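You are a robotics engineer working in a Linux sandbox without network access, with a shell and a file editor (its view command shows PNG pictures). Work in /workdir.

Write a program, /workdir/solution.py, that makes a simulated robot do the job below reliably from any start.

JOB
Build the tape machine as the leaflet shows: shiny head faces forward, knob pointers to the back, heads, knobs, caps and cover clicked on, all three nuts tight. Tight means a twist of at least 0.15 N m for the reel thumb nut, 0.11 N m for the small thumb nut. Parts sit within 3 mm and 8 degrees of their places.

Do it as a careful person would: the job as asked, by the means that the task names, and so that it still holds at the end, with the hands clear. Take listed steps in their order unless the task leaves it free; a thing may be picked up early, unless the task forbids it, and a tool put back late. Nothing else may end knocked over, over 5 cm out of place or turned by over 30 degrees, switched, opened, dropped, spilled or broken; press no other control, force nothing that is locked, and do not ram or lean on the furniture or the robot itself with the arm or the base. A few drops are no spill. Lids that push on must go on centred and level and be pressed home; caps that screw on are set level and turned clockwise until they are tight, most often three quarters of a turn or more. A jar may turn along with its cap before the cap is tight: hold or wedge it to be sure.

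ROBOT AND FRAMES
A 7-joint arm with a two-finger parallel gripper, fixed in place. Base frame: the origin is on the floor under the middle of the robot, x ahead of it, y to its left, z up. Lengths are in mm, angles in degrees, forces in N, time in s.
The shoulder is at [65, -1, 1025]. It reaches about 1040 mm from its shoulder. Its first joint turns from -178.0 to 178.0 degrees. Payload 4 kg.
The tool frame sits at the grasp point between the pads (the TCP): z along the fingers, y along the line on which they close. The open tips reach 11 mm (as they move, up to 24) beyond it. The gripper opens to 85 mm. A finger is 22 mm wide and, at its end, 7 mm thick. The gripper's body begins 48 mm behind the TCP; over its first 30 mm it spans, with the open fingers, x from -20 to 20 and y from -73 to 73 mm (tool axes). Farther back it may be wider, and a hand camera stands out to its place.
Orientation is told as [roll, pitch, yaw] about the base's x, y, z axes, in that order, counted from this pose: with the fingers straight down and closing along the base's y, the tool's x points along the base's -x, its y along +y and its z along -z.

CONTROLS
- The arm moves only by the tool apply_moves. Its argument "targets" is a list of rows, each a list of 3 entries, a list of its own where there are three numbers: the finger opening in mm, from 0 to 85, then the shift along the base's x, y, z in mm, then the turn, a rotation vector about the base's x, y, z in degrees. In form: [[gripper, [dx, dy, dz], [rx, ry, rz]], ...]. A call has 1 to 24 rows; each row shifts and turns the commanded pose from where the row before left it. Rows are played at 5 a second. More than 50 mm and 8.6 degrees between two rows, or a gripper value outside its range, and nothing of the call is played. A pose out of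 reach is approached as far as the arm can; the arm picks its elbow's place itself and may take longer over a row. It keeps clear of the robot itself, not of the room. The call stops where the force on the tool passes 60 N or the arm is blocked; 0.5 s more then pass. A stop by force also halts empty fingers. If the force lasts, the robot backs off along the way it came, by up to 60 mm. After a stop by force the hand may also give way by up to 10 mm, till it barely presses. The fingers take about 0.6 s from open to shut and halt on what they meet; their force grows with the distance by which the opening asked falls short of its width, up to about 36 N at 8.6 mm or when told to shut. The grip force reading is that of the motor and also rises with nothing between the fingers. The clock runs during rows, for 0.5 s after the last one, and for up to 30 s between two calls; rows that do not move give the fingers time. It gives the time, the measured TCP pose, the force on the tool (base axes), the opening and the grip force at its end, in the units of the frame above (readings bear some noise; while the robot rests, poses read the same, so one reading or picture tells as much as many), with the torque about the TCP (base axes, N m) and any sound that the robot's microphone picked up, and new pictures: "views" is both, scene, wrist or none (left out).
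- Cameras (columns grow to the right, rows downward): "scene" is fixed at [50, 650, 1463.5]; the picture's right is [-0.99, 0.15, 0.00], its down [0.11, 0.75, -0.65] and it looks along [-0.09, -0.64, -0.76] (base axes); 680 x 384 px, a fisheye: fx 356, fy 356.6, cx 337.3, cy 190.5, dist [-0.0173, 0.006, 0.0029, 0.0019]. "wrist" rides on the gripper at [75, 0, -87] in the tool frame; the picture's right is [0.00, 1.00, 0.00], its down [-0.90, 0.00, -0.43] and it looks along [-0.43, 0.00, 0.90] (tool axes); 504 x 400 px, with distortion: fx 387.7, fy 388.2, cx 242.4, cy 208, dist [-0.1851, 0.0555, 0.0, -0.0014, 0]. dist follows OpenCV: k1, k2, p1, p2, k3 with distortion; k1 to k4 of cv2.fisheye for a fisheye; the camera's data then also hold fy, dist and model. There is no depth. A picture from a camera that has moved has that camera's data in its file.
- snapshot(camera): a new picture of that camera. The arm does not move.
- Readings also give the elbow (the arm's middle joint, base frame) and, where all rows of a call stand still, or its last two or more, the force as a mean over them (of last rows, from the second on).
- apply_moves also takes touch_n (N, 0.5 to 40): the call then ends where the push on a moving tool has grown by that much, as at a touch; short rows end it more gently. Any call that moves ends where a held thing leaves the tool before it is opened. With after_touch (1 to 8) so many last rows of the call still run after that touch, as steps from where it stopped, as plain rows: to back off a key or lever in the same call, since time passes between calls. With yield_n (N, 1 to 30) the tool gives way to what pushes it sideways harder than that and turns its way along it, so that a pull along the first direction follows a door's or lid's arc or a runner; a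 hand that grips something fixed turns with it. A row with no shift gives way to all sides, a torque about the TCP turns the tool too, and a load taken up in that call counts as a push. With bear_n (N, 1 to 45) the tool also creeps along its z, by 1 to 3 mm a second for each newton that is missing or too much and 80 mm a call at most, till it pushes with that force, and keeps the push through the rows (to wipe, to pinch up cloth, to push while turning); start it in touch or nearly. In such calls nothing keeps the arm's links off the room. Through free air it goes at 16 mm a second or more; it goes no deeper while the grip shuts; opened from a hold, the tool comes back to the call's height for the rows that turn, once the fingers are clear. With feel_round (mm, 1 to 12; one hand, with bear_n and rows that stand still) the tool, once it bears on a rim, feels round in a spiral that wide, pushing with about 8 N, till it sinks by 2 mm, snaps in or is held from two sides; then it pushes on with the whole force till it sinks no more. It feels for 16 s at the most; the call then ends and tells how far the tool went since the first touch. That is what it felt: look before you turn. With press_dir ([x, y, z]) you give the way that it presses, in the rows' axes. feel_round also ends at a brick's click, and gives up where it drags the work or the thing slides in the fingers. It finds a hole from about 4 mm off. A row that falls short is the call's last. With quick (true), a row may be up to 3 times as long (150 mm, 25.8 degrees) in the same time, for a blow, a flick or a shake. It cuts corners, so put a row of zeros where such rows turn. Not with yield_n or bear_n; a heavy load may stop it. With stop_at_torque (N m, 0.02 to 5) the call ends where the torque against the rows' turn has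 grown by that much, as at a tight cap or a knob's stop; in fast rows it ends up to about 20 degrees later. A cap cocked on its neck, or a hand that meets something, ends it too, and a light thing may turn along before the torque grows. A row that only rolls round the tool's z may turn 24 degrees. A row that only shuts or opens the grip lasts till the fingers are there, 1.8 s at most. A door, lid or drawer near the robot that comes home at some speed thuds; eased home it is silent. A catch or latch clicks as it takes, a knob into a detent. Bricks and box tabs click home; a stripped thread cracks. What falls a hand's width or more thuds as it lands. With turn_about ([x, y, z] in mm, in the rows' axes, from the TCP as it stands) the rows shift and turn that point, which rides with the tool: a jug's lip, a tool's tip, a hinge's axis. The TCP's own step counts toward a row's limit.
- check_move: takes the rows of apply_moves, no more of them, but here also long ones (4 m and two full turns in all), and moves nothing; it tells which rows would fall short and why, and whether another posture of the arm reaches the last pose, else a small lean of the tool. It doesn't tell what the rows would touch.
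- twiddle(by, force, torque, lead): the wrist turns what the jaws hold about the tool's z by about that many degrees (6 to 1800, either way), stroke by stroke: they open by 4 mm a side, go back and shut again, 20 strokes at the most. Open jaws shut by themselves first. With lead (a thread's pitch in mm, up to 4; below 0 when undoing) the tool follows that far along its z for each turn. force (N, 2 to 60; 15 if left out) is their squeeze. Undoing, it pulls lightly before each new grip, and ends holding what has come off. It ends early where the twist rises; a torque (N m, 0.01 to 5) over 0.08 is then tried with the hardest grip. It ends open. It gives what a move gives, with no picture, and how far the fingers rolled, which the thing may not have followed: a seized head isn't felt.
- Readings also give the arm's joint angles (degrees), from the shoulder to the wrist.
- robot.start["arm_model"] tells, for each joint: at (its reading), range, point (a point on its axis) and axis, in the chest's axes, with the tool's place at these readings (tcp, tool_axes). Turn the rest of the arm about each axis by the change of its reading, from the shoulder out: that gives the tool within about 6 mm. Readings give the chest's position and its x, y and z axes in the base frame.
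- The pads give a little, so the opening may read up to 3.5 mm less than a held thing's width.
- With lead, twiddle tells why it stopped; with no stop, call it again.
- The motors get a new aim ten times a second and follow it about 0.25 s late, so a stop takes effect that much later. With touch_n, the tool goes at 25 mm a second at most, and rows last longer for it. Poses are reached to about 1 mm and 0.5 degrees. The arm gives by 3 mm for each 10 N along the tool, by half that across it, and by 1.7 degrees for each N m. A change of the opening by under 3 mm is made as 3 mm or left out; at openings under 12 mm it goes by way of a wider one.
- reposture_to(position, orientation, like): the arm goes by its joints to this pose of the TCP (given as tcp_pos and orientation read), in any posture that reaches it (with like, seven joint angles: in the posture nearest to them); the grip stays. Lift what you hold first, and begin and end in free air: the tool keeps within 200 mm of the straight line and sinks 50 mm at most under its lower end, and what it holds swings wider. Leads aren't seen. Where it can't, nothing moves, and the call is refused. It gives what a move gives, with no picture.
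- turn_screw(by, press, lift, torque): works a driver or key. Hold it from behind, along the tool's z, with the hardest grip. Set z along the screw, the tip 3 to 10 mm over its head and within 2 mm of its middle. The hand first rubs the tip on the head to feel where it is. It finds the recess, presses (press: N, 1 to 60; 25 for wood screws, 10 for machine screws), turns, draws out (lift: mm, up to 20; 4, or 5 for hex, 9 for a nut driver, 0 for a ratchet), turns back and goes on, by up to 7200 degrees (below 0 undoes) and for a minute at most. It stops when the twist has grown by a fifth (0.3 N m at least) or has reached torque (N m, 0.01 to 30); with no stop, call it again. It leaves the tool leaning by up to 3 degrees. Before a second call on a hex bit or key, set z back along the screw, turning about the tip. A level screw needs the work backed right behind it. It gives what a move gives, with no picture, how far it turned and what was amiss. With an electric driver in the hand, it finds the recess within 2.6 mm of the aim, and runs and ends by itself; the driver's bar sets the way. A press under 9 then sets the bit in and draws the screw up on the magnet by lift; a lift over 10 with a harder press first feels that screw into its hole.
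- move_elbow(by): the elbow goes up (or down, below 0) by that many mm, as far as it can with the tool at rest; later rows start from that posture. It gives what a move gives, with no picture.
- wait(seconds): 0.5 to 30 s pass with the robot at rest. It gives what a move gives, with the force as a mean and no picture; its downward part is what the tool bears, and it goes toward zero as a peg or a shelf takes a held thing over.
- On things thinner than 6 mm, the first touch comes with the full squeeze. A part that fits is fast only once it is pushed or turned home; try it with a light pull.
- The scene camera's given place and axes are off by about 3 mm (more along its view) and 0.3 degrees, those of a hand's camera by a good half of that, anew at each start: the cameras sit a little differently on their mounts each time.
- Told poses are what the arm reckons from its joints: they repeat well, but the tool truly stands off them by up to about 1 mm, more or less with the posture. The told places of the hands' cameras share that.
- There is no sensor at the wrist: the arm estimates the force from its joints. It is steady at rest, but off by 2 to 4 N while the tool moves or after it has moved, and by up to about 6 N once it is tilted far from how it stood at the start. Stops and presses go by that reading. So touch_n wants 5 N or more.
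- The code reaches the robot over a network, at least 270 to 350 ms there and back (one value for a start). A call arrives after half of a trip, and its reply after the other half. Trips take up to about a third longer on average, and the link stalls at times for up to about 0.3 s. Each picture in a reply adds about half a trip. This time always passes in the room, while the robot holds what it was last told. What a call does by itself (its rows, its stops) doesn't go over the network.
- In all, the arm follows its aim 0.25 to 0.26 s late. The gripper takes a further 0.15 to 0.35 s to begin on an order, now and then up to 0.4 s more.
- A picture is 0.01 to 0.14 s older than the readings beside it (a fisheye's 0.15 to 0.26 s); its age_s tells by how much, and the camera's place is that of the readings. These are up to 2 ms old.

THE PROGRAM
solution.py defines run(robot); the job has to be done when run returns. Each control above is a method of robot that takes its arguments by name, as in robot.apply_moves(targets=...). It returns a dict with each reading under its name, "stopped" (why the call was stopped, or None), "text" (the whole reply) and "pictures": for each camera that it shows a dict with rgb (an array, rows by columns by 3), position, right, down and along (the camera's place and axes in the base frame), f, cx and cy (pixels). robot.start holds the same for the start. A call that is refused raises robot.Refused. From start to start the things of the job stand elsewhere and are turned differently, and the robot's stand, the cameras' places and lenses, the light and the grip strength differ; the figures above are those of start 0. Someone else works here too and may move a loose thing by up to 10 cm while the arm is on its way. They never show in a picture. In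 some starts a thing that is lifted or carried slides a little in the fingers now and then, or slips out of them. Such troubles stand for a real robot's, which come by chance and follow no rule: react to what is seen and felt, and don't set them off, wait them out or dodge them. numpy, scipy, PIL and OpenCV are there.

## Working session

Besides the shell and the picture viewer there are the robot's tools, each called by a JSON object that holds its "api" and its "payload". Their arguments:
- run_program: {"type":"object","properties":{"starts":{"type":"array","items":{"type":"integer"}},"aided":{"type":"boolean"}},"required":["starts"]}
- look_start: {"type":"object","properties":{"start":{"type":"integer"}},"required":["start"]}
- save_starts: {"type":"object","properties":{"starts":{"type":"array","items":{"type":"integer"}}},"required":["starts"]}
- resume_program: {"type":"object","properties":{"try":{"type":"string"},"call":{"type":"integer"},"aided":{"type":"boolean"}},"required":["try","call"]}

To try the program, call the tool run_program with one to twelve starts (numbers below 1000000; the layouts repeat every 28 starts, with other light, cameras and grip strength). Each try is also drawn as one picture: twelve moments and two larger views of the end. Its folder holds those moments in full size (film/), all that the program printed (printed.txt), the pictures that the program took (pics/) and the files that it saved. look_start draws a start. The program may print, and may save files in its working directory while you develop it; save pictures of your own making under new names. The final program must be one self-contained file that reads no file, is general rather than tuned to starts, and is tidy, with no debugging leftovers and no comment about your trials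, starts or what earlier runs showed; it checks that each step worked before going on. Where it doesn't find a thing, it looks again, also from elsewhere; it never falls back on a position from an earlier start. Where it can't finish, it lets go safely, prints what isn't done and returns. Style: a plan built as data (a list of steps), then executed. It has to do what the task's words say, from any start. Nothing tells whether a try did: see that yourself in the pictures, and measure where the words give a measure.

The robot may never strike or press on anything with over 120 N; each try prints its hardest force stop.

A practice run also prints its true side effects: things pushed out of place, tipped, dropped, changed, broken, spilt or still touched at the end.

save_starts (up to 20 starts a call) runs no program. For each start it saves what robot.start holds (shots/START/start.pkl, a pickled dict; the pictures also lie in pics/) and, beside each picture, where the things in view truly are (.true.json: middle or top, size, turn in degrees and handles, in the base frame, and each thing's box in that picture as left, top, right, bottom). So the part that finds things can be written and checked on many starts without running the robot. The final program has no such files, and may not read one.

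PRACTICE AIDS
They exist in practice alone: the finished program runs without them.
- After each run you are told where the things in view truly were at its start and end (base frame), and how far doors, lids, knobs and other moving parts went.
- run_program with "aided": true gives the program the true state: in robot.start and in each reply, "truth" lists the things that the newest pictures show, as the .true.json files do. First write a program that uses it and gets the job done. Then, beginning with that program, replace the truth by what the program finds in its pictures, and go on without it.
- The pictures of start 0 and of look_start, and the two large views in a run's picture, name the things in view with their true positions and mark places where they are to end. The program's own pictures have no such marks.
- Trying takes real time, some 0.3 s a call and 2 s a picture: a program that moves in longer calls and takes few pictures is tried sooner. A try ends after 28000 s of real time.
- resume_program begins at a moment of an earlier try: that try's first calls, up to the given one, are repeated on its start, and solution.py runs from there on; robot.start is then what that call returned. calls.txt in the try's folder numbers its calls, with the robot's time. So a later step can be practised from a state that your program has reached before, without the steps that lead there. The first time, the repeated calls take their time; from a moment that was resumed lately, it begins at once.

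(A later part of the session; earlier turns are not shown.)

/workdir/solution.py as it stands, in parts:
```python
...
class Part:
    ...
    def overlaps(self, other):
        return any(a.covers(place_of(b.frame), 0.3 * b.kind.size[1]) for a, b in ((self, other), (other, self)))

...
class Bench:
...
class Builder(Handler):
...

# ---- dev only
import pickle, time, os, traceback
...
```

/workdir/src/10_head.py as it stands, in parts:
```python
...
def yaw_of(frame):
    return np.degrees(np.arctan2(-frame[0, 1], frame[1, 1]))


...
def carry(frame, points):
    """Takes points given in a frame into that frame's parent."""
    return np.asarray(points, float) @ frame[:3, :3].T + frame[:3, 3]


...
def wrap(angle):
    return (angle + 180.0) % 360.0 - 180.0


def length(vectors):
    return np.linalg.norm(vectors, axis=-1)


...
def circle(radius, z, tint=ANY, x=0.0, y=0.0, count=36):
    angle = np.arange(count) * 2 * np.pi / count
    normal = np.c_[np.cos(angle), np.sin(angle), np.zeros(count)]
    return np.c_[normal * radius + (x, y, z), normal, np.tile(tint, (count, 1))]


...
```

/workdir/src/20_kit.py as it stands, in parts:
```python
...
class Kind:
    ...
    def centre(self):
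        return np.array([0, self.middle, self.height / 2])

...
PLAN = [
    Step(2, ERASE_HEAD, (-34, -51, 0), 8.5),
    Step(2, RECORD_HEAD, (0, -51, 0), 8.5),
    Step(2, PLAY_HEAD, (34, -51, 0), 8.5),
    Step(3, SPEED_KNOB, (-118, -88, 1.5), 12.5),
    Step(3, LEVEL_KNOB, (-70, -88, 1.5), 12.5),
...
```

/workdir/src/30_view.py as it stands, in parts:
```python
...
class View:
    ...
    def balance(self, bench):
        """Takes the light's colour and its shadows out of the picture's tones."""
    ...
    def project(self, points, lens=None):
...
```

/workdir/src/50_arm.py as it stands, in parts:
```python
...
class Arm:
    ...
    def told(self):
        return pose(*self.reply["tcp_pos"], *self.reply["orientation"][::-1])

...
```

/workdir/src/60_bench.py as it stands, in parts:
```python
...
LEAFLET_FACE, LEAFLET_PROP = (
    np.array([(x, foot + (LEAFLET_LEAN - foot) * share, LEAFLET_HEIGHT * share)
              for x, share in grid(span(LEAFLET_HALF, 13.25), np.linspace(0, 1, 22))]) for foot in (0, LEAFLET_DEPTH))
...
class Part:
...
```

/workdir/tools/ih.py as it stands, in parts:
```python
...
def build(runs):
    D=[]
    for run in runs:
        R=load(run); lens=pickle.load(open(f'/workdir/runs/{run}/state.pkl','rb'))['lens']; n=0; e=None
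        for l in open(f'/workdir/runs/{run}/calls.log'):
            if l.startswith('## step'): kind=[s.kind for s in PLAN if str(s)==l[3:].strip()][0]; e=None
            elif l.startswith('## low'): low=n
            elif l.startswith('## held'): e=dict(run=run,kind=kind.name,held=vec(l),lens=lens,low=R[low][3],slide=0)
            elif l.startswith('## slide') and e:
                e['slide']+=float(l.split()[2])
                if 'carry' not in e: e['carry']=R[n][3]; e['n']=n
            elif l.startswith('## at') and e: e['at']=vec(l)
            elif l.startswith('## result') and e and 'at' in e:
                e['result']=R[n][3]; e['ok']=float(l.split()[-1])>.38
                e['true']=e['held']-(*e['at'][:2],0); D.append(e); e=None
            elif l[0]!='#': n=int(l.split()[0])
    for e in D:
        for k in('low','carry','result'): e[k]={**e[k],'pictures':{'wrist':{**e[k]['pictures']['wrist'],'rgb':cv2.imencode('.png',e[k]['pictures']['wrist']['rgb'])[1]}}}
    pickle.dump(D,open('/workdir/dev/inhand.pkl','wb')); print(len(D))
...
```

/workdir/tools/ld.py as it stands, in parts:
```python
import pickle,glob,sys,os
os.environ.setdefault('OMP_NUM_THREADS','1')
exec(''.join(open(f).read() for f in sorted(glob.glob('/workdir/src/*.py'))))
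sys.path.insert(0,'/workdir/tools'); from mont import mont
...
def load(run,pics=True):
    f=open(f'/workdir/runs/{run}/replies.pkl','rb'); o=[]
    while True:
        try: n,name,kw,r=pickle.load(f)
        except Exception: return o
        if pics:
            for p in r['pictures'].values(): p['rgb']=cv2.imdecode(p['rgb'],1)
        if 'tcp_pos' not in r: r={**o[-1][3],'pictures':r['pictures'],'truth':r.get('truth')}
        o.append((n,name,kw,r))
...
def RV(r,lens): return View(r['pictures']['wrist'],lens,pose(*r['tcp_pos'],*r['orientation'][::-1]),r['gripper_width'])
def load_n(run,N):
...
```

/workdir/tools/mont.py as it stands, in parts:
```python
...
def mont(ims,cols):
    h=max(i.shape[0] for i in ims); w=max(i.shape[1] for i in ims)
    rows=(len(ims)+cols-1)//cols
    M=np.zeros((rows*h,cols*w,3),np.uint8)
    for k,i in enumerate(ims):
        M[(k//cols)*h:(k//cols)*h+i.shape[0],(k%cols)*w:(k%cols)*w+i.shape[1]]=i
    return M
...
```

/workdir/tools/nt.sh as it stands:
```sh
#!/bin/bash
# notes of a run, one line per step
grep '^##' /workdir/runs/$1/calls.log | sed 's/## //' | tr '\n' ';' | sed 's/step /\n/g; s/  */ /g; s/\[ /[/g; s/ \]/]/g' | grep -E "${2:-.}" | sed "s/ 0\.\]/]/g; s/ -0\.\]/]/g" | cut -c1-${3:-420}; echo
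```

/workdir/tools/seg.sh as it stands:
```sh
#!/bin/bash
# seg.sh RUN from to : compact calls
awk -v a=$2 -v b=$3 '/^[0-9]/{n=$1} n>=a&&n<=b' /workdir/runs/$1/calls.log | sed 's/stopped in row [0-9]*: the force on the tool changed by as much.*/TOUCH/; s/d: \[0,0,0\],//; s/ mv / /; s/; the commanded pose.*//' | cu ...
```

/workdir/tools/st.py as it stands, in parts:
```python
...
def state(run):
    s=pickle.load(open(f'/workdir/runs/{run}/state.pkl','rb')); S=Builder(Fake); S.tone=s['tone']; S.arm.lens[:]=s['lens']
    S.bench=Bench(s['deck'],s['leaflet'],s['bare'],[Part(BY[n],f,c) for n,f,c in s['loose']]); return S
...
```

```bash
cd /workdir; tools/seg.sh 020_start2843 176 196 | cut -c1-230; cat > /tmp/a.py <<'E'
exec(open('/workdir/tools/ld.py').read())
R=load('020_start2843',False)
for n,_,_,r in R[115:345]:
    for t in r.get('truth') or []:
        if 'knob' in t['name'] and t['centre'][2]>800 and (n<160 or 'level' in t['name']): print(n,t['name'][:5],t['centre'],{k:v for k,v in t.items() if k in('turn','yaw','tilt','turn_deg')},r['orientation'],end=' | ')
print(t)
E
python3 /tmp/a.py | cut -c1-5000
```

```text
176 t454.8 {g: 0.0,n: 3} -> [418.4,-310.4,765.5] [-0.1,0.2,58.0] F[-0.4,1.9,1.2] w21.6 ff37.6 PIC 
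## closed 21.6 22
## gauge [0.02 0.13 0.  ] 1.49 0.55
177 t456.4 {d: [0.0,0.0,25.0],g: 0.0,n: 2} -> [418.5,-309.9,791.4] [-0.1,0.2,58.0] F[-0.2,1.6,-1.3] w21.6 ff37.6 
178 t459.8 {d: [12.5,254.5,84.7],g: 0.0,n: 13} -> [431.3,-55.9,875.2] [-0.2,-0.1,95.9] F[0.5,1.7,0.5] w21.6 ff37.9 PIC 
## gauge [ 0.26 -0.22 -0.  ] 0.03 0.6
## deck [-0.19  0.14  0.  ] 107 0.76
179 t461.3 {d: [-0.5,0.2,-24.1],g: 0.0,n: 1} -> [430.1,-56.4,851.3] [0.3,-0.1,96.4] F[0.0,1.5,-0.8] w21.6 ff38.0 
180 t462.9 {d: [0.7,0.7,-10.2],g: 0.0,n: 3} -> [431.1,-54.9,840.6] [-0.2,-0.1,95.9] F[-0.9,2.1,0.9] w21.6 ff37.5 
181 t465.4 {touch_n: 6,d: [-0.3,-0.8,-19.5],g: 0.0,n: 8} -> [430.9,-56.0,826.5] [-0.2,-0.1,96.4] F[0.2,2.0,0.7] w21.6 ff37.8 TOUCH
182 t467.1 {bear_n: 10,g: 0.0,n: 4} -> [431.3,-55.9,826.4] [-0.3,-0.1,96.4] F[-2.0,2.1,9.4] w21.6 ff37.8 
## at [-0.21 -0.64  1.31] 0.32
183 tNone snapshot {camera: wrist} -> None None FNone wNone ffNone PIC taken
## gauge [-0.01  0.14  0.  ] 0.62 0.54
184 t468.9 {d: [0.0,0.0,0.0],g: 0.0,n: 2} -> [431.3,-55.9,826.4] [-0.3,-0.1,96.4] F[-1.9,2.1,9.5] w21.6 ff37.6 
185 t471.0 {bear_n: 16,press_dir: [-0.24060828469060244,0.03593685344230398,-0.9699568010498778],g: 0.0,n: 6} -> [431.4,-55.8,826.2] [-0.2,-0.1,97.0] F[-2.8,2.2,18.5] w21.6 ff38.3 
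186 t473.0 {bear_n: 24,press_dir: [-0.2406697622687551,0.03587171475267802,-0.9699439600359411],g: 0.0,n: 6} -> [430.7,-55.5,823.7] [-0.3,-0.1,97.0] F[-2.6,3.3,24.6] w21.6 ff37.7 heard: snap
## in grip True [-0.09  0.24 -1.39]
187 t475.1 {bear_n: 2,press_dir: [-0.24024493756297885,0.03568185724323852,-0.9700562741609546],g: 0.0,n: 6} -> [430.8,-55.5,823.6] [0.0,0.0,97.0] F[-2.7,1.6,3.0] w21.3 ff37.8 
188 t477.3 {g: 29.3,n: 3} -> [430.7,-55.5,823.5] [-0.1,0.0,97.0] F[0.1,1.4,-0.3] w29.1 ff0.0 
189 t478.5 {d: [0.0,0.0,43.9],g: 29.3,n: 1} -> [431.2,-55.7,866.6] [-0.3,0.0,97.0] F[-0.8,1.9,-0.1] w29.1 ff0.1 
190 t480.4 {g: 0.0,n: 3} -> [431.1,-55.8,866.1] [-0.1,0.0,97.0] F[-1.1,2.0,0.0] w0.0 ff27.3 
191 t481.6 {d: [-0.3,0.2,-12.7],g: 0.0,n: 2} -> [431.4,-55.9,853.7] [0.3,0.1,97.0] F[-0.1,1.7,0.1] w0.0 ff27.8 
192 t484.4 {touch_n: 6,d: [-0.6,0.3,-16.3],g: 0.0,n: 9} -> [430.5,-55.1,841.4] [0.2,0.0,97.0] F[0.0,2.0,0.1] w0.0 ff27.9 TOUCH
## touch 0.0
193 t486.5 {bear_n: 6,press_dir: [-0.24012526482072072,0.035424601860658864,-0.9700953328296104],g: 0.0,n: 6} -> [430.4,-55.1,841.4] [0.0,0.0,97.0] F[-0.4,2.3,5.8] w0.0 ff28.1 
## press 0.0 True
194 t487.5 {d: [0.0,0.0,24.0],g: 0.0,n: 1} -> [429.4,-55.3,861.9] [-0.1,0.1,97.1] F[-0.4,1.8,-1.0] w0.0 ff27.2 
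195 t489.0 {d: [1.4,-0.3,16.7],g: 30.0,n: 3} -> [430.7,-56.0,878.8] [0.0,0.0,96.5] F[-0.6,2.1,-0.4] w30.0 ff0.2 PIC 
## result [-0.3   0.44  0.  ] 6.23 0.56
## TROUBLE the level knob does not sit right
196 t490.5 {d: [0.0,0.0,16.2],g: 30.0,n: 2} -> [431.4,-55.9,895.4] [-0.1,0.0,96.5] F[0.0,2.0,-0.1] w30.0 ff0.1 
117 speed [383.0, -43.0, 879.0] {'yaw': 6.0, 'tilt': 1} [-0.2, 0.3, 155.7] | 118 speed [383.0, -53.0, 859.0] {'yaw': -1.0, 'tilt': 1} [-0.3, 0.2, 148.1] | 119 speed [384.0, -55.0, 835.0] {'yaw': -1.0, 'tilt': 0} [0.0, -0.2, 148.6] | 120 speed [382.0, -53.0, 825.0] {'yaw': -1.0, 'tilt': 0} [0.0, -0.2, 148.6] | 121 speed [383.0, -53.0, 810.0] {'yaw': -1.0, 'tilt': 1} [0.1, 0.1, 148.6] | 122 speed [384.0, -54.0, 810.0] {'yaw': -1.0, 'tilt': 1} [0.1, 0.2, 148.6] | 123 speed [384.0, -54.0, 810.0] {'yaw': -1.0, 'tilt': 1} [0.1, 0.2, 148.6] | 124 speed [384.0, -54.0, 810.0] {'yaw': -2.0, 'tilt': 1} [0.2, 0.2, 147.6] | 125 speed [384.0, -54.0, 810.0] {'yaw': -2.0, 'tilt': 1} [0.1, 0.4, 147.6] | 126 speed [383.0, -54.0, 809.0] {'yaw': -6.0, 'tilt': 0} [0.0, 0.7, 147.8] | 127 speed [383.0, -54.0, 809.0] {'yaw': -6.0, 'tilt': 0} [0.1, 0.4, 147.7] | 128 speed [383.0, -54.0, 809.0] {'yaw': -6.0, 'tilt': 0} [0.1, 0.4, 147.7] | 129 speed [383.0, -54.0, 809.0] {'yaw': -6.0, 'tilt': 0} [0.0, -0.1, 147.6] | 130 speed [383.0, -54.0, 809.0] {'yaw': -6.0, 'tilt': 0} [0.0, -0.2, 147.6] | 131 speed [383.0, -54.0, 809.0] {'yaw': -6.0, 'tilt': 0} [0.0, -0.2, 147.6] | 132 speed [383.0, -54.0, 809.0] {'yaw': -6.0, 'tilt': 0} [-0.3, 0.2, 147.7] | 133 speed [383.0, -54.0, 809.0] {'yaw': -6.0, 'tilt': 0} [-0.3, 0.2, 147.7] | 134 speed [383.0, -54.0, 809.0] {'yaw': -6.0, 'tilt': 0} [-0.3, 0.3, 147.7] | 135 speed [383.0, -54.0, 809.0] {'yaw': -6.0, 'tilt': 0} [0.0, -0.2, 147.7] | 136 speed [383.0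, -54.0, 809.0] {'yaw': -6.0, 'tilt': 0} [0.0, -0.1, 147.7] | 137 speed [383.0, -54.0, 809.0] {'yaw': -6.0, 'tilt': 0} [0.0, -0.2, 147.7] | 138 speed [383.0, -54.0, 809.0] {'yaw': -6.0, 'tilt': 0} [0.2, 5.1, 37.2] | 139 speed [383.0, -54.0, 809.0] {'yaw': -6.0, 'tilt': 0} [0.1, 4.9, 112.3] | 140 speed [383.0, -54.0, 809.0] {'yaw': -6.0, 'tilt': 0} [0.1, 5.2, -167.9] | 141 speed [383.0, -54.0, 809.0] {'yaw': -6.0, 'tilt': 0} [-0.2, 4.9, -92.6] | 142 speed [383.0, -54.0, 809.0] {'yaw': -6.0, 'tilt': 0} [0.0, -7.7, -93.6] | 143 speed [383.0, -54.0, 809.0] {'yaw': -6.0, 'tilt': 0} [0.1, -8.4, -168.5] | 144 speed [383.0, -54.0, 809.0] {'yaw': -6.0, 'tilt': 0} [-0.2, -7.9, 111.4] | 145 speed [383.0, -54.0, 809.0] {'yaw': -6.0, 'tilt': 0} [0.2, -7.9, 36.3] | 146 speed [383.0, -54.0, 809.0] {'yaw': -6.0, 'tilt': 0} [0.2, 0.2, 88.4] | 147 speed [383.0, -54.0, 809.0] {'yaw': -6.0, 'tilt': 0} [-0.2, -0.4, 88.3] | 148 speed [383.0, -54.0, 809.0] {'yaw': -6.0, 'tilt': 0} [-0.3, 0.1, 88.2] | 149 speed [383.0, -54.0, 809.0] {'yaw': -6.0, 'tilt': 0} [0.2, 0.2, 88.2] | 150 speed [383.0, -54.0, 809.0] {'yaw': -6.0, 'tilt': 0} [0.1, 0.2, 88.2] | 151 speed [383.0, -54.0, 809.0] {'yaw': -6.0, 'tilt': 0} [0.1, 0.2, 88.2] | 152 speed [383.0, -54.0, 809.0] {'yaw': -6.0, 'tilt': 0} [0.1, 0.2, 88.2] | 153 speed [383.0, -54.0, 809.0] {'yaw': -6.0, 'tilt': 0} [0.0, -0.3, 88.2] | 154 speed [383.0, -54.0, 809.0] {'yaw': -6.0, 'tilt': 0} [0.0, -0.3, 88.2] | 155 speed [383.0, -54.0, 809.0] {'yaw': -6.0, 'tilt': 0} [0.0, 0.2, 88.2] | 156 speed [383.0, -54.0, 809.0] {'yaw': -6.0, 'tilt': 0} [0.0, 0.2, 88.2] | 157 speed [383.0, -54.0, 809.0] {'yaw': -6.0, 'tilt': 0} [-0.2, 0.1, 88.2] | 158 speed [383.0, -54.0, 809.0] {'yaw': -6.0, 'tilt': 0} [-0.1, 0.2, 88.3] | 159 speed [383.0, -54.0, 809.0] {'yaw': -6.0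, 'tilt': 0} [0.0, -0.3, 88.2] | 167 level [420.0, -311.0, 803.0] {'yaw': -40.0, 'tilt': 0} [-0.1, -5.7, 139.4] | 178 level [432.0, -56.0, 859.0] {'yaw': -3.0, 'tilt': 0} [-0.2, -0.1, 95.9] | 179 level [430.0, -56.0, 835.0] {'yaw': -3.0, 'tilt': 0} [0.3, -0.1, 96.4] | 180 level [432.0, -55.0, 824.0] {'yaw': -3.0, 'tilt': 0} [-0.2, -0.1, 95.9] | 181 level [431.0, -56.0, 810.0] {'yaw': -3.0, 'tilt': 0} [-0.2, -0.1, 96.4] | 182 level [432.0, -56.0, 810.0] {'yaw': -3.0, 'tilt': 0} [-0.3, -0.1, 96.4] | 183 level [432.0, -56.0, 810.0] {'yaw': -3.0, 'tilt': 0} [-0.3, -0.1, 96.4] | 184 level [432.0, -56.0, 810.0] {'yaw': -3.0, 'tilt': 0} [-0.3, -0.1, 96.4] | 185 level [432.0, -56.0, 810.0] {'yaw': -2.0, 'tilt': 0} [-0.2, -0.1, 97.0] | 186 level [431.0, -56.0, 809.0] {'yaw': -6.0, 'tilt': 0} [-0.3, -0.1, 97.0] | 187 level [431.0, -56.0, 809.0] {'yaw': -6.0, 'tilt': 0} [0.0, 0.0, 97.0] | 188 level [431.0, -56.0, 809.0] {'yaw': -6.0, 'tilt': 0} [-0.1, 0.0, 97.0] | 189 level [431.0, -56.0, 809.0] {'yaw': -6.0, 'tilt': 0} [-0.3, 0.0, 97.0] | 190 level [431.0, -56.0, 809.0] {'yaw': -6.0, 'tilt': 0} [-0.1, 0.0, 97.0] | 191 level [431.0, -56.0, 809.0] {'yaw': -6.0, 'tilt': 0} [0.3, 0.1, 97.0] | 192 level [431.0, -56.0, 809.0] {'yaw': -6.0, 'tilt': 0} [0.2, 0.0, 97.0] | 193 level [431.0, -56.0, 809.0] {'yaw': -6.0, 'tilt': 0} [0.0, 0.0, 97.0] | 194 level [431.0, -56.0, 809.0] {'yaw': -6.0, 'tilt': 0} [-0.1, 0.1, 97.1] | 195 level [431.0, -56.0, 809.0] {'yaw': -6.0, 'tilt': 0} [0.0, 0.0, 96.5] | 196 level [431.0, -56.0, 809.0] {'yaw': -6.0, 'tilt': 0} [-0.1, 0.0, 96.5] | 197 level [431.0, -56.0, 809.0] {'yaw': -6.0, 'tilt': 0} [0.0, 0.0, 96.5] | 198 level [431.0, -56.0, 809.0] {'yaw': -6.0, 'tilt': 
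```

```bash
cd /workdir; cat > /tmp/a.py <<'E'
exec(open('/workdir/tools/ld.py').read())
for run in sorted(glob.glob('runs/020_*')+glob.glob('runs/019_*2813')):
    run=run[5:]
    if '2847' in run: continue
    R=load(run,False); st=pickle.load(open(f'runs/{run}/state.pkl','rb')); cy=yaw_of(st['deck']); out=[]
    for i,(n,_,kw,r) in enumerate(R):
        if 'snap' in str(r.get('heard')):
            for t in r.get('truth') or []:
                if 'knob' in t['name'] and length(np.array(t['centre'][:2])-r['tcp_pos'][:2])<8:
                    b=[u for u in R[i-1][3]['truth'] if u['name']==t['name']]
                    if b: out.append(f"{wrap(b[0]['yaw']-cy):.1f}>{wrap(t['yaw']-cy):.1f} rel{wrap(r['orientation'][2]-t['yaw']):.0f} w{r['gripper_width']} F{kw.get('bear_n')} dz{r['tcp_pos'][2]-R[i-1][3]['tcp_pos'][2]:.1f}")
    print(run[-4:],round(cy,1),' | '.join(out))
E
python3 /tmp/a.py
```

```text
2813 -6.9 -0.1>-1.1 rel101 w21.6 F12 dz-9.5 | -0.1>-0.1 rel90 w0.0 F24 dz-1.6
2842 -90.8 -0.2>-0.2 rel-90 w22.0 F24 dz-3.8 | 0.8>-0.2 rel-118 w21.6 F16 dz-1.2
2843 -2.4 0.4>-3.6 rel154 w21.6 F24 dz-2.9 | 0.4>-3.6 rel103 w21.6 F24 dz-2.5 | -1.6>-5.6 rel106 w21.3 F24 dz-2.7 | -0.6>-4.6 rel103 w21.3 F24 dz-2.6 | -0.6>-3.6 rel102 w21.6 F24 dz-2.1
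2844 -45.2 1.2>1.2 rel-102 w21.6 F16 dz-1.0 | -1.8>-0.8 rel-12 w21.6 F24 dz-1.3
2845 -87.5 0.5>0.5 rel-88 w22.1 F24 dz-0.9 | 0.5>0.5 rel-91 w22.1 F16 dz-0.9
2846 -90.8 1.8>1.8 rel179 w21.9 F16 dz-0.9 | -0.2>0.8 rel78 w21.6 F24 dz-1.2
2848 166.7 -0.7>-0.7 rel74 w21.3 F16 dz-1.1 | 0.3>0.3 rel88 w21.9 F16 dz-1.2
2849 -90.3 -0.7>-0.7 rel-80 w21.7 F24 dz-1.1 | 0.3>0.3 rel-88 w22.0 F16 dz-0.9
2850 -45.0 0.0>0.0 rel80 w0.0 F34 dz-1.2 | 0.0>0.0 rel-91 w22.1 F24 dz-1.2
2851 -135.0 -1.0>-1.0 rel-91 w21.8 F24 dz-1.0 | 1.0>1.0 rel-88 w21.8 F24 dz-0.9
2852 -40.4 -0.6>-0.6 rel-90 w21.9 F16 dz-1.2 | -0.6>-0.6 rel-88 w21.9 F24 dz-1.3
2853 -44.9 0.9>0.9 rel-91 w22.0 F24 dz-0.8 | -0.1>-0.1 rel-90 w22.0 F16 dz-1.3
```

```bash
cd /workdir; f(){ tools/nt.sh "$@" | sed 's/np.float64//g; s/ 740\.\]/]/g; s/guesses \[[^;]*;/G;/g'; }; f 020_start2846 '^2, (rec|play)|^6' 1500; f 020_start2853 '^2, play|^5, left|^8, emp|^9, left' 900; f 020_start2842 '^5, small' 2200; for r in runs/020_*; do grep -B1 -H 'TROUBLE the part slipped' $r/calls.log | grep -v TROUBLE | grep -v '^--' | cut -c15-200; done
```

```text
2, record head;hover record head [457.02 22.95] True 0.43 False 0.0;closed 18.1 18;put down [469.77 -189.89 765.5] 180.0 0.0 0.0;TROUBLE the part slipped out of the fingers;G;examined [502.57 -145.91 750.08] 90.16 1.17 TRUE [0.4 -0.1 -1.1] 90;rescue True 207.35 0.16 False;closed 20.0 20;put down [480.21 -194.73 766.82] 180.0 40.0 90.0;TROUBLE the record head does not stand on the bench;G;examined [460.29 -186.32 750.12] 91.42 1.24 TRUE [0.7 0.3 -1.1] 90;rescue True 92.35 30.01 False;closed 18.1 18;put down [462.06 -207.14 762.46] 272.39 60.0 1.42;hover record head [471.95 -186.34 741.25] True 0.55 True 0.0;low record head [0.33 0.23] 0.62;closed 18.9 19;gauge [0.07 0.09] 0.22 0.59;gauge [-0.16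 0.26] 0.19 0.7;deck [-0.3 0.33] 123 0.72;at [-0.58 -0.09 7.04] 0.2;at [-0.82 -0.08 6.24] 2.47;in grip True [0.54 0.14 1.48];touch 0.29;press 0.29 True;result [0.18 0.16] 0.18 0.71;
2, playback head;hover playback head [510.81 548.52] True 0.48 False 6.0;low playback head [0.11 0.01] 0.6;closed 18.1 18;put down [488.81 498.62 766.9] 180.0 6.0 0.0;hover playback head [488.54 498.14] True 0.5 True 0.0;low playback head [-0.27 0.74] 0.67;closed 18.9 19;gauge [0.02 0.03] 0.18 0.67;gauge [2.19 0.08] 0.46 0.56;TROUBLE the playback head has shifted in the fingers;put down [470.27 -189.33 765.82] 269.91 0.0 0.0;hover playback head [471.8 -194.35] True 0.57 True 0.0;low playback head [-0.37 0.13] 0.73;closed 18.9 19;gauge [-0.08 -0.27] 0.01 0.73;gauge [0.32 0.19] 0.06 0.7;deck [-0.22 0.01] 123 0.73;at [-0.12 0.44 5.99] 0.2;in grip False [0.04 0.35 3.53];touch 3.59;press -0.21 True;result [-0.13 0.24] 0.17 0.78;
6, head cover;hover head cover [903.73 212.46] False 0.12 False 42.35;TROUBLE no head cover is to be seen standing on the bench;G;G;examined [483.16 380.06 746.26] 1.19 1.75 TRUE [0.8 -0.1 -1.3] 0;hover head cover [483.06 380.35] True 0.72 True 0.0;low head cover [0.11 -0.38] 0.81;closed 28.1 28;gauge [0.68 0.07 -0.01] 0.21 0.78;gauge [-0.76 -0.17] 0.03 0.52;deck [0.07 0.09] 80 0.72;at [-0.26 0.51 1.18] 0.5;in grip True [-0.35 0.01 -0.02];touch 1.09;press 1.09 True;result [0.3 -0.09] 0.22 0.78;

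2, playback head;hover playback head [517.39 518.99] True 0.32 True 0.0;low playback head [-0.03 -0.51] 0.49;closed 18.7 19;gauge [-0.12 0.35] 0.53 0.49;gauge [-1.92 0.01 0.01] 0.16 0.65;TROUBLE the playback head has shifted in the fingers;put down [530.17 440.33 765.9] 89.99 0.0 0.0;hover playback head [533.11 440.51] True 0.38 True 0.0;low playback head [-0.32 0.01] 0.67;closed 18.7 19;gauge [-0.07 -0.02] 0.2 0.66;gauge [0.02 0.28] 0.02 0.72;deck [-0.27 -0.07] 110 0.58;at [0.02 0.08 4.31] 0.51;in grip True [-0.16 -0.08 0.11];touch 0.19;press 0.19 True;result [0.3 0.35] 0.24 0.69;
5, left roller cap;hover roller cap [500.98 169.26] True 0.19 True 0.0;low roller cap [-1.36 0.94] 0.47;closed 17.6 18;gauge [0.24 0.22] 0.0 0.45;TROUBLE the part slipped out of the fingers;G;examined [350.68 368.27 804.] 0.0 1.01 TRUE [0.3 -0.3] 0;rescue True 161.01 0.0 False;closed 17.6 18;put down [479.65 489.88 766.2] 149.98 0.0 0.0;hover roller cap [480.4 491.02] True 0.18 True 0.0;low roller cap [0.12 -0.11] 0.44;closed 17.6 18;gauge [0. 0.46] 0.0 0.31;gauge [-0.27 -0.3] 0.0 0.67;deck [0.33 0.14] 105 0.62;at [-0.53 -0.12 0.59] 0.36;in grip True [0.33 0.1 -0.21];touch -0.61;press -0.71 True;result [0.63 -0.08] 0.0 0.45;
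8, empty reel;hover empty reel [755.27 192.32] True 0.33 False 6.0;low empty reel [-0.06 -0.59] 0.7;closed 29.2 30;put down [708.07 40.96 780.11] 149.9 6.0 0.0;hover empty reel [710.27 40.38] True 0.31 True 0.0;low empty reel [-0.09 -0.26] 0.71;closed 29.2 30;gauge [-0.11 0.1] 0.0 0.68;TROUBLE the part slipped out of the fingers;G;examined [713.53 40.18 752.31] 0.37 1.28 TRUE [0.5 -1.2 -0.3] 0;hover empty reel [713.79 39.72] True 0.36 True 0.0;low empty reel [0.26 -0.68] 0.69;closed 29.9 30;gauge [-0.23 -0.3] 0.0 0.64;gauge [-0.12 0.33] 0.0 0.53;deck [0.69 -0.17] 46 0.76;at [-0.08 -0.13 -0.11] 0.1;result [-0.28 0.37] 0.0 0.65;
9, left reel thumb nut;hover reel thumb nut [107.09 501.7] True 0.48 True 0.0;low reel thumb nut [-0.16 0.03] 0.76;closed 25.6 26.4;gauge [0.06 0.1] 0.0 0.74;TROUBLE the part slipped out of the fingers;G;examined [106.53 502.78 747.77] 1.88 1.57 TRUE [0.5 -0.8 -0.8] 0;hover reel thumb nut [106.7 502.8] True 0.49 True 0.0;low reel thumb nut [-0.43 0.04] 0.76;closed 25.6 26.4;gauge [-0. 0.01] 0.0 0.74;gauge [0.13 0.06] 0.0 0.84;deck [0.44 0.32] 39 0.66;at [0.33 -0.31 5.79] 0.22;touch -0.11;press -0.11 False;result [-0.32 -0.16] 0.0 0.58;

5, small thumb nut;hover small thumb nut [635.13 -157.46] True 0.51 True 0.0;low small thumb nut [-0.08 0.06] 0.76;closed 22.8 22.2;gauge [-0.17 0.17] 0.0 0.73;TROUBLE the part slipped out of the fingers;G;examined [677.81 -58.07 746.8] 178.45 1.47;rescue True 126.89 20.0 False;closed 22.4 22.2;put down [632.56 -239.61 762.37] 271.94 60.0 98.5;TROUBLE the small thumb nut does not stand on the bench;G;examined [506.76 -346.08 747.62] 176.43 0.0 TRUE [129.2 127.1 3.4] 90;G;examined [548.91 -193.99 753.64] 123.31 0.13 TRUE [87.1 -25. -2.6] 90;examined [444.95 108.1 809.33] 89.72 0.18;examined [603.47 -65.33 808.84] 52.72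 0.05 TRUE [32.5 -153.7 -57.8] 90;G;examined [754.68 -55.45 751.15] 88.17 0.65 TRUE [-118.7 -163.5 -0.1] 90;examined [635.44 -219.49 751.78] 91.32 0.67 TRUE [0.6 0.5 -0.8] 90;rescue True 274.21 30.0 False;closed 22.8 22.2;put down [623.67 -245.68 762.36] 271.58 60.0 1.32;TROUBLE the small thumb nut does not stand on the bench;G;examined [630.18 -230.19 746.74] 1.9 1.63 TRUE [-0.2 1.2 -0.7] 0;hover small thumb nut [630.11 -229.8] True 0.61 True 0.0;low small thumb nut [0.06 -0.12] 0.84;closed 22.8 22.2;gauge [-0.02 -0.01] 0.0 0.83;gauge [0.48 0.1] 0.0 0.73;deck [-0.14 0.1] 116 0.77;at [0.16 -0.08 6.85] 0.2;touch 0.64;press 0.54 False;result [0.4 0.57] 0.0 0.66;

2842/calls.log-190 t445.2 mv {d: [-208.3,138.1,103.2],g: 0.0,n: 11} -> [586.5,-113.7,895.0] [0.1,0.3,165.1] F[0.3,2.3,-0.7] w0.0 ff26.4 PIC heard: thud | stopped in row 5: the held thing
2844/calls.log-396 t1080.4 mv {d: [-265.2,291.9,118.8],g: 0.0,n: 14} -> [700.2,161.2,816.0] [0.0,0.2,-160.0] F[-1.7,-0.2,-2.0] w0.0 ff35.5 PIC stopped in row 1: the held thing left the t
2846/calls.log-63 t193.9 mv {d: [15.0,-213.1,29.2],g: 0.0,n: 12} -> [470.4,-190.0,884.6] [-0.2,-0.2,155.4] F[-1.4,-0.8,-0.1] w0.0 ff32.7 PIC heard: thud | stopped in row 9: the held thin
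2848/calls.log-187 t444.9 mv {d: [62.2,306.2,102.8],g: 0.0,n: 13} -> [406.8,-197.9,895.3] [0.6,0.1,-155.6] F[-3.7,-0.1,1.1] w0.0 ff27.2 PIC stopped in row 5: the held thing left the tool
2852/calls.log-319 t903.1 mv {d: [-253.4,435.1,118.7],g: 0.0,n: 17} -> [602.6,170.9,896.0] [0.0,0.0,-115.0] F[0.8,1.1,-1.8] w0.0 ff20.6 PIC heard: thud | stopped in row 5: the held thing
2853/calls.log-231 t696.7 mv {d: [-231.2,227.7,101.9],g: 0.0,n: 17} -> [289.9,385.8,894.5] [-0.1,0.1,-140.7] F[1.5,0.4,-1.5] w0.0 ff37.1 PIC stopped in row 14: the held thing left the to
2853/calls.log-384 t1034.8 mv {d: [-248.0,276.5,118.8],g: 0.0,n: 14} -> [689.7,82.9,899.2] [0.3,0.2,151.7] F[1.1,-1.0,0.1] w0.0 ff36.5 PIC stopped in row 4: the held thing left the tool;
2853/calls.log-414 t1125.8 mv {d: [249.8,-79.9,119.4],g: 0.0,n: 11} -> [108.0,501.0,801.3] [0.2,0.0,-149.7] F[0.8,1.2,-1.3] w0.0 ff37.4 PIC stopped in row 1: the held thing left the tool
```

```bash
cd /workdir; cat > /tmp/a.py <<'E'
exec(open('/workdir/tools/ld.py').read())
for run in sorted(glob.glob('runs/020_*')+glob.glob('runs/017_*')+glob.glob('runs/019_*')):
    run=run[5:]
    try: st=pickle.load(open(f'runs/{run}/state.pkl','rb'))
    except Exception: continue
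    L=[t for t in st['truth'] if 'leaflet' in t['name']]
    l=st['leaflet']
    print(run,None if l is None else (carry(l,(0,96.5,0))[:2].round(),round(yaw_of(l))),(L[0]['centre'],L[0]['yaw']) if L else None,len(st['loose']),[(n,round(s,2)) for n,p,s in st['loose'] if s<.15 or 'cover' in n])
run='020_start2846'; st=pickle.load(open(f'runs/{run}/state.pkl','rb'))
R=load_n(run,20); V=[RV(r,st['lens']).balance(st['tone']) for n,_,_,r in R if 'wrist' in r['pictures']][2:11]
ims=[]
for v in V:
    im=np.ascontiguousarray(v.told['rgb'][...,::-1])
    if st['leaflet'] is not None:
        for p in v.project(carry(st['leaflet'],LEAFLET_FACE)): cv2.circle(im,tuple(p.astype(int).tolist()),1,(0,0,255),-1)
    ims.append(cv2.resize(im,(420,333)))
cv2.imwrite('v/a.png',mont(ims,3))
E
python3 /tmp/a.py | sed 's/np.float64//g; s/array//g'
```

```text
017_start2801 (([736., 652.]), -38) None 18 [('head cover', (0.67))]
017_start2802 (([512., 824.]), -40) None 18 [('head cover', (0.77))]
017_start2803 (([610., 744.]), -42) None 19 [('head cover', (0.71)), ('erase head', (0.09))]
017_start2804 (([771., 508.]), -50) None 18 [('head cover', (0.63)), ('level knob', (0.15))]
017_start2805 (([833.,  79.]), -82) None 18 [('head cover', (0.69))]
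017_start2806 (([856., 180.]), -100) None 18 [('head cover', (0.68))]
017_start2807 (([ 666., -623.]), -130) None 18 [('head cover', (0.7))]
017_start2808 (([662., 672.]), -50) None 18 [('head cover', (0.74))]
017_start2809 (([909., 141.]), -94) None 18 [('head cover', (0.7))]
017_start2810 (([616., 581.]), -40) None 18 [('head cover', (0.54))]
017_start2811 (([821., -14.]), -84) ([820.0, -19.0, 873.0], -84.0) 18 [('head cover', (0.71))]
017_start2812 (([506., 735.]), -50) None 18 [('head cover', (0.72))]
019_start2813 (([873., -30.]), -102) None 18 [('head cover', (0.63))]
019_start504022 (([673., 688.]), -36) None 18 [('head cover', (0.66))]
020_start2842 (([888., 123.]), -102) None 18 [('head cover', (0.74))]
020_start2843 (([807., 166.]), -92) None 18 [('head cover', (0.74))]
020_start2844 (([627., 791.]), -32) None 18 [('head cover', (0.7))]
020_start2845 (([1006.,  119.]), -90) None 18 [('head cover', (0.68))]
020_start2846 (([987.,  23.]), -76) ([982.0, 29.0, 873.0], -75.0) 18 [('head cover', (0.73))]
020_start2847 None None 0 []
020_start2848 (([826.,  58.]), -90) None 18 [('head cover', (0.69))]
020_start2849 (([817., -63.]), -82) None 18 [('head cover', (0.66))]
020_start2850 (([672., 690.]), -36) None 18 [('head cover', (0.6))]
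020_start2851 (([ 553., -669.]), -154) None 18 [('head cover', (0.67))]
020_start2852 (([653., 765.]), -30) None 18 [('head cover', (0.71))]
020_start2853 (([564., 681.]), -48) None 18 [('head cover', (0.61))]
```

View /workdir/v/a.png

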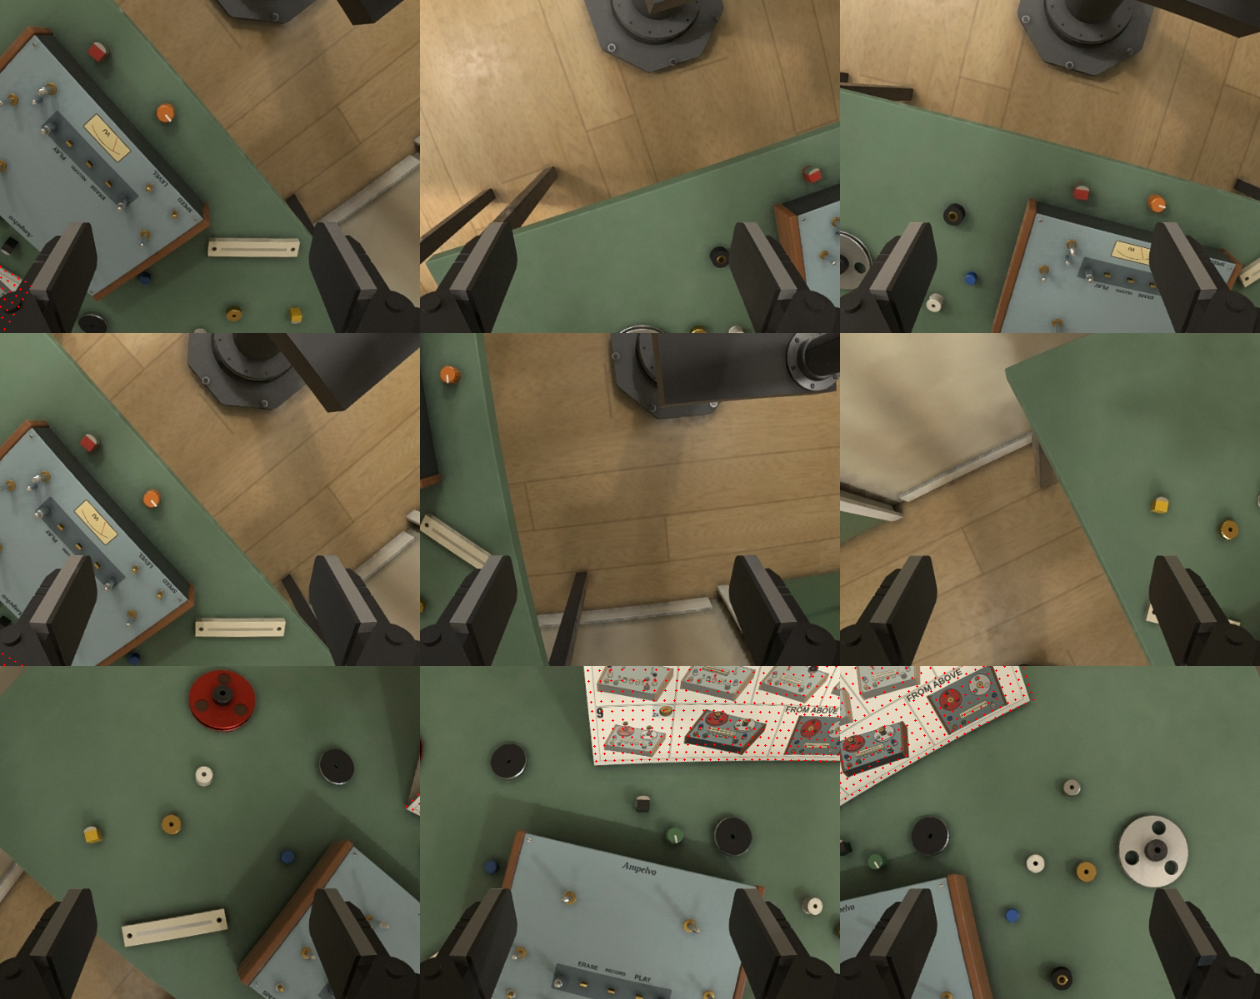

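```bash
cd /workdir; cat > tools/rp.py <<'E'
# replay(run, hook, cur=False): feeds recorded replies to the run's own (or the current) program
import pickle,sys,os,glob,cv2,numpy as np
os.environ.setdefault('OMP_NUM_THREADS','1'); np.set_printoptions(suppress=True,precision=2,linewidth=200)
class Done(BaseException): pass
class Replay:
    class Refused(Exception): pass
    def __init__(s,run,last): s.f=open(f'/workdir/runs/{run}/replies.pkl','rb'); s.last=last; s.n=0; s.start=s.next('start')
    def next(s,name):
        try: s.n,nm,kw,r=pickle.load(s.f)
        except EOFError: raise Done
        if nm!=name or s.n>s.last: print('replay ends',s.n,nm,name); raise Done
        for p in r['pictures'].values(): p['rgb']=cv2.imdecode(p['rgb'],1)
        return r
    def __getattr__(s,name): return lambda **kw: s.next(name)
def replay(run,last,hook,cur=False):
    src=''.join(open(f).read() for f in sorted(glob.glob('/workdir/src/*.py'))) if cur else open(f'/workdir/runs/{run}/solution.py').read().split('# ---- dev only')[0]
    import types; m=types.ModuleType('sol'); sys.modules['sol']=m; exec(src,m.__dict__); rb=Replay(run,last)
    m.Builder.note=lambda s,*a: None
    hook(m,rb)
    try: m.run(rb)
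    except Done: pass
E
cat > /tmp/a.py <<'E'
exec(open('/workdir/tools/rp.py').read())
def hook(m,rb):
    ob=m.Bench.observe
    def observe(s,view):
        a=list(s.loose); ob(s,view)
        for p in a:
            if not any(q.kind is p.kind and q.overlaps(p) for q in s.loose): print(rb.n,'lost',p.kind.name,p.centre,round(p.score,2),p.close,[(q.kind.name,round(q.score,2),q.close) for q in s.loose if q.overlaps(p)])
        if rb.n>20:
          for p in s.loose:
            if not any(q.kind is p.kind and q.overlaps(p) for q in a): print(rb.n,'new',p.kind.name,p.centre,round(p.score,2),p.close)
    m.Bench.observe=observe
replay('020_start2846',415,hook)
E
timeout 550 python3 /tmp/a.py | sed 's/np.float64//g'
```

```text
Stopped: the arm did not get where it was going.
Not done: step 2, erase head; step 2, record head; step 2, playback head; step 3, speed knob; step 3, level knob; step 4, left guide roller; step 4, right guide roller; step 4, rubber pinch roller; step 5, small thumb nut; step 5, left roller cap; step 5, right roller cap; step 6, head cover; step 7, left reel platter; step 7, right reel platter; step 8, full reel; step 8, empty reel; step 9, left reel thumb nut; step 9, right reel thumb nut
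```

```bash
cd /workdir; cat > tools/ob.py <<'E'
# feeds the hover views of a run to Bench.observe and tells what is lost or new
exec(open('/workdir/tools/ld.py').read())
KINDS={s.kind.name:s.kind for s in PLAN}
run=sys.argv[1]; st=pickle.load(open(f'/workdir/runs/{run}/state.pkl','rb')); R=load_n(run,int(sys.argv[2]))
B=Bench(st['deck'],st['leaflet'],loose=[Part(KINDS[n],p,s) for n,p,s in st['loose']]); n=0
for l in open(f'/workdir/runs/{run}/calls.log'):
    if l[0]!='#': n=int(l.split()[0]); continue
    if n>=len(R): break
    if l.startswith('## step'): B.built=PLAN[:[str(s) for s in PLAN].index(l[3:].strip())]
    if l.startswith('## closed'): B.loose=[p for p in B.loose if length(p.centre[:2]-R[n][3]['tcp_pos'][:2])>15]
    if l.startswith('## hover'):
        a=list(B.loose); v=RV(R[n][3],st['lens']).balance(st['tone']); B.observe(v)
        for p in a:
            if not any(q.kind is p.kind and q.overlaps(p) for q in B.loose): print(n,'lost',p.kind.name,p.centre.round(),round(p.score,2),p.close,[(q.kind.name,round(q.score,2),q.close) for q in B.loose if q.overlaps(p)])
        for p in B.loose:
            if not any(q.kind is p.kind and q.overlaps(p) for q in a): print(n,'new',p.kind.name,p.centre.round(),round(p.score,2),p.close)
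E
timeout 550 python3 tools/ob.py 020_start2846 415 | sed 's/np.float64//g'
```

```text
31 new erase head [ 589. -210.  750.] 0.51 True
111 new record head [ 470. -188.  750.] 0.54 True
145 new playback head [490. 500. 750.] 0.5 True
159 new playback head [ 470. -193.  750.] 0.57 True
248 new guide roller [601. 369. 749.] 0.56 True
307 new small thumb nut [ 601. -170.  746.] 0.59 True
394 new head cover [902. 222. 745.] 0.12 True
```

```bash
cd /workdir; tools/seg.sh 020_start2846 391 414 130 | grep -v '^[0-9].*[^ ] $' | cut -c1-150; python3 - <<'E'
s=open('/workdir/tools/ob.py').read()
s=s.replace("    if l[0]!='#': n=int(l.split()[0]); continue\n","    if l[0]!='#':\n        n=int(l.split()[0])\n        if not(last.startswith('## put down') or n>int(sys.argv[3])) or 'PIC' not in l: last=l; continue\n        l='## hover'\n    last=l\n").replace("n=0\n","n=0; last=''\n")
open('/workdir/tools/ob.py','w').write(s)
E
timeout 550 python3 tools/ob.py 020_start2846 415 393 | sed 's/np.float64//g'
```

```text
## hover head cover [903.73 212.46 740.  ] False 0.12 False 42.35
## TROUBLE no head cover is to be seen standing on the bench
31 new erase head [ 589. -210.  750.] 0.51 True
111 new record head [ 470. -188.  750.] 0.54 True
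140 lost head cover [483. 379. 745.] 0.73 False [('guide roller', (0.13), np.True_)]
140 new guide roller [441. 426. 749.] 0.13 True
145 new playback head [490. 500. 750.] 0.5 True
159 new playback head [ 470. -193.  750.] 0.57 True
248 new guide roller [601. 369. 749.] 0.56 True
307 new small thumb nut [ 601. -170.  746.] 0.59 True
394 new head cover [902. 222. 745.] 0.12 True
```

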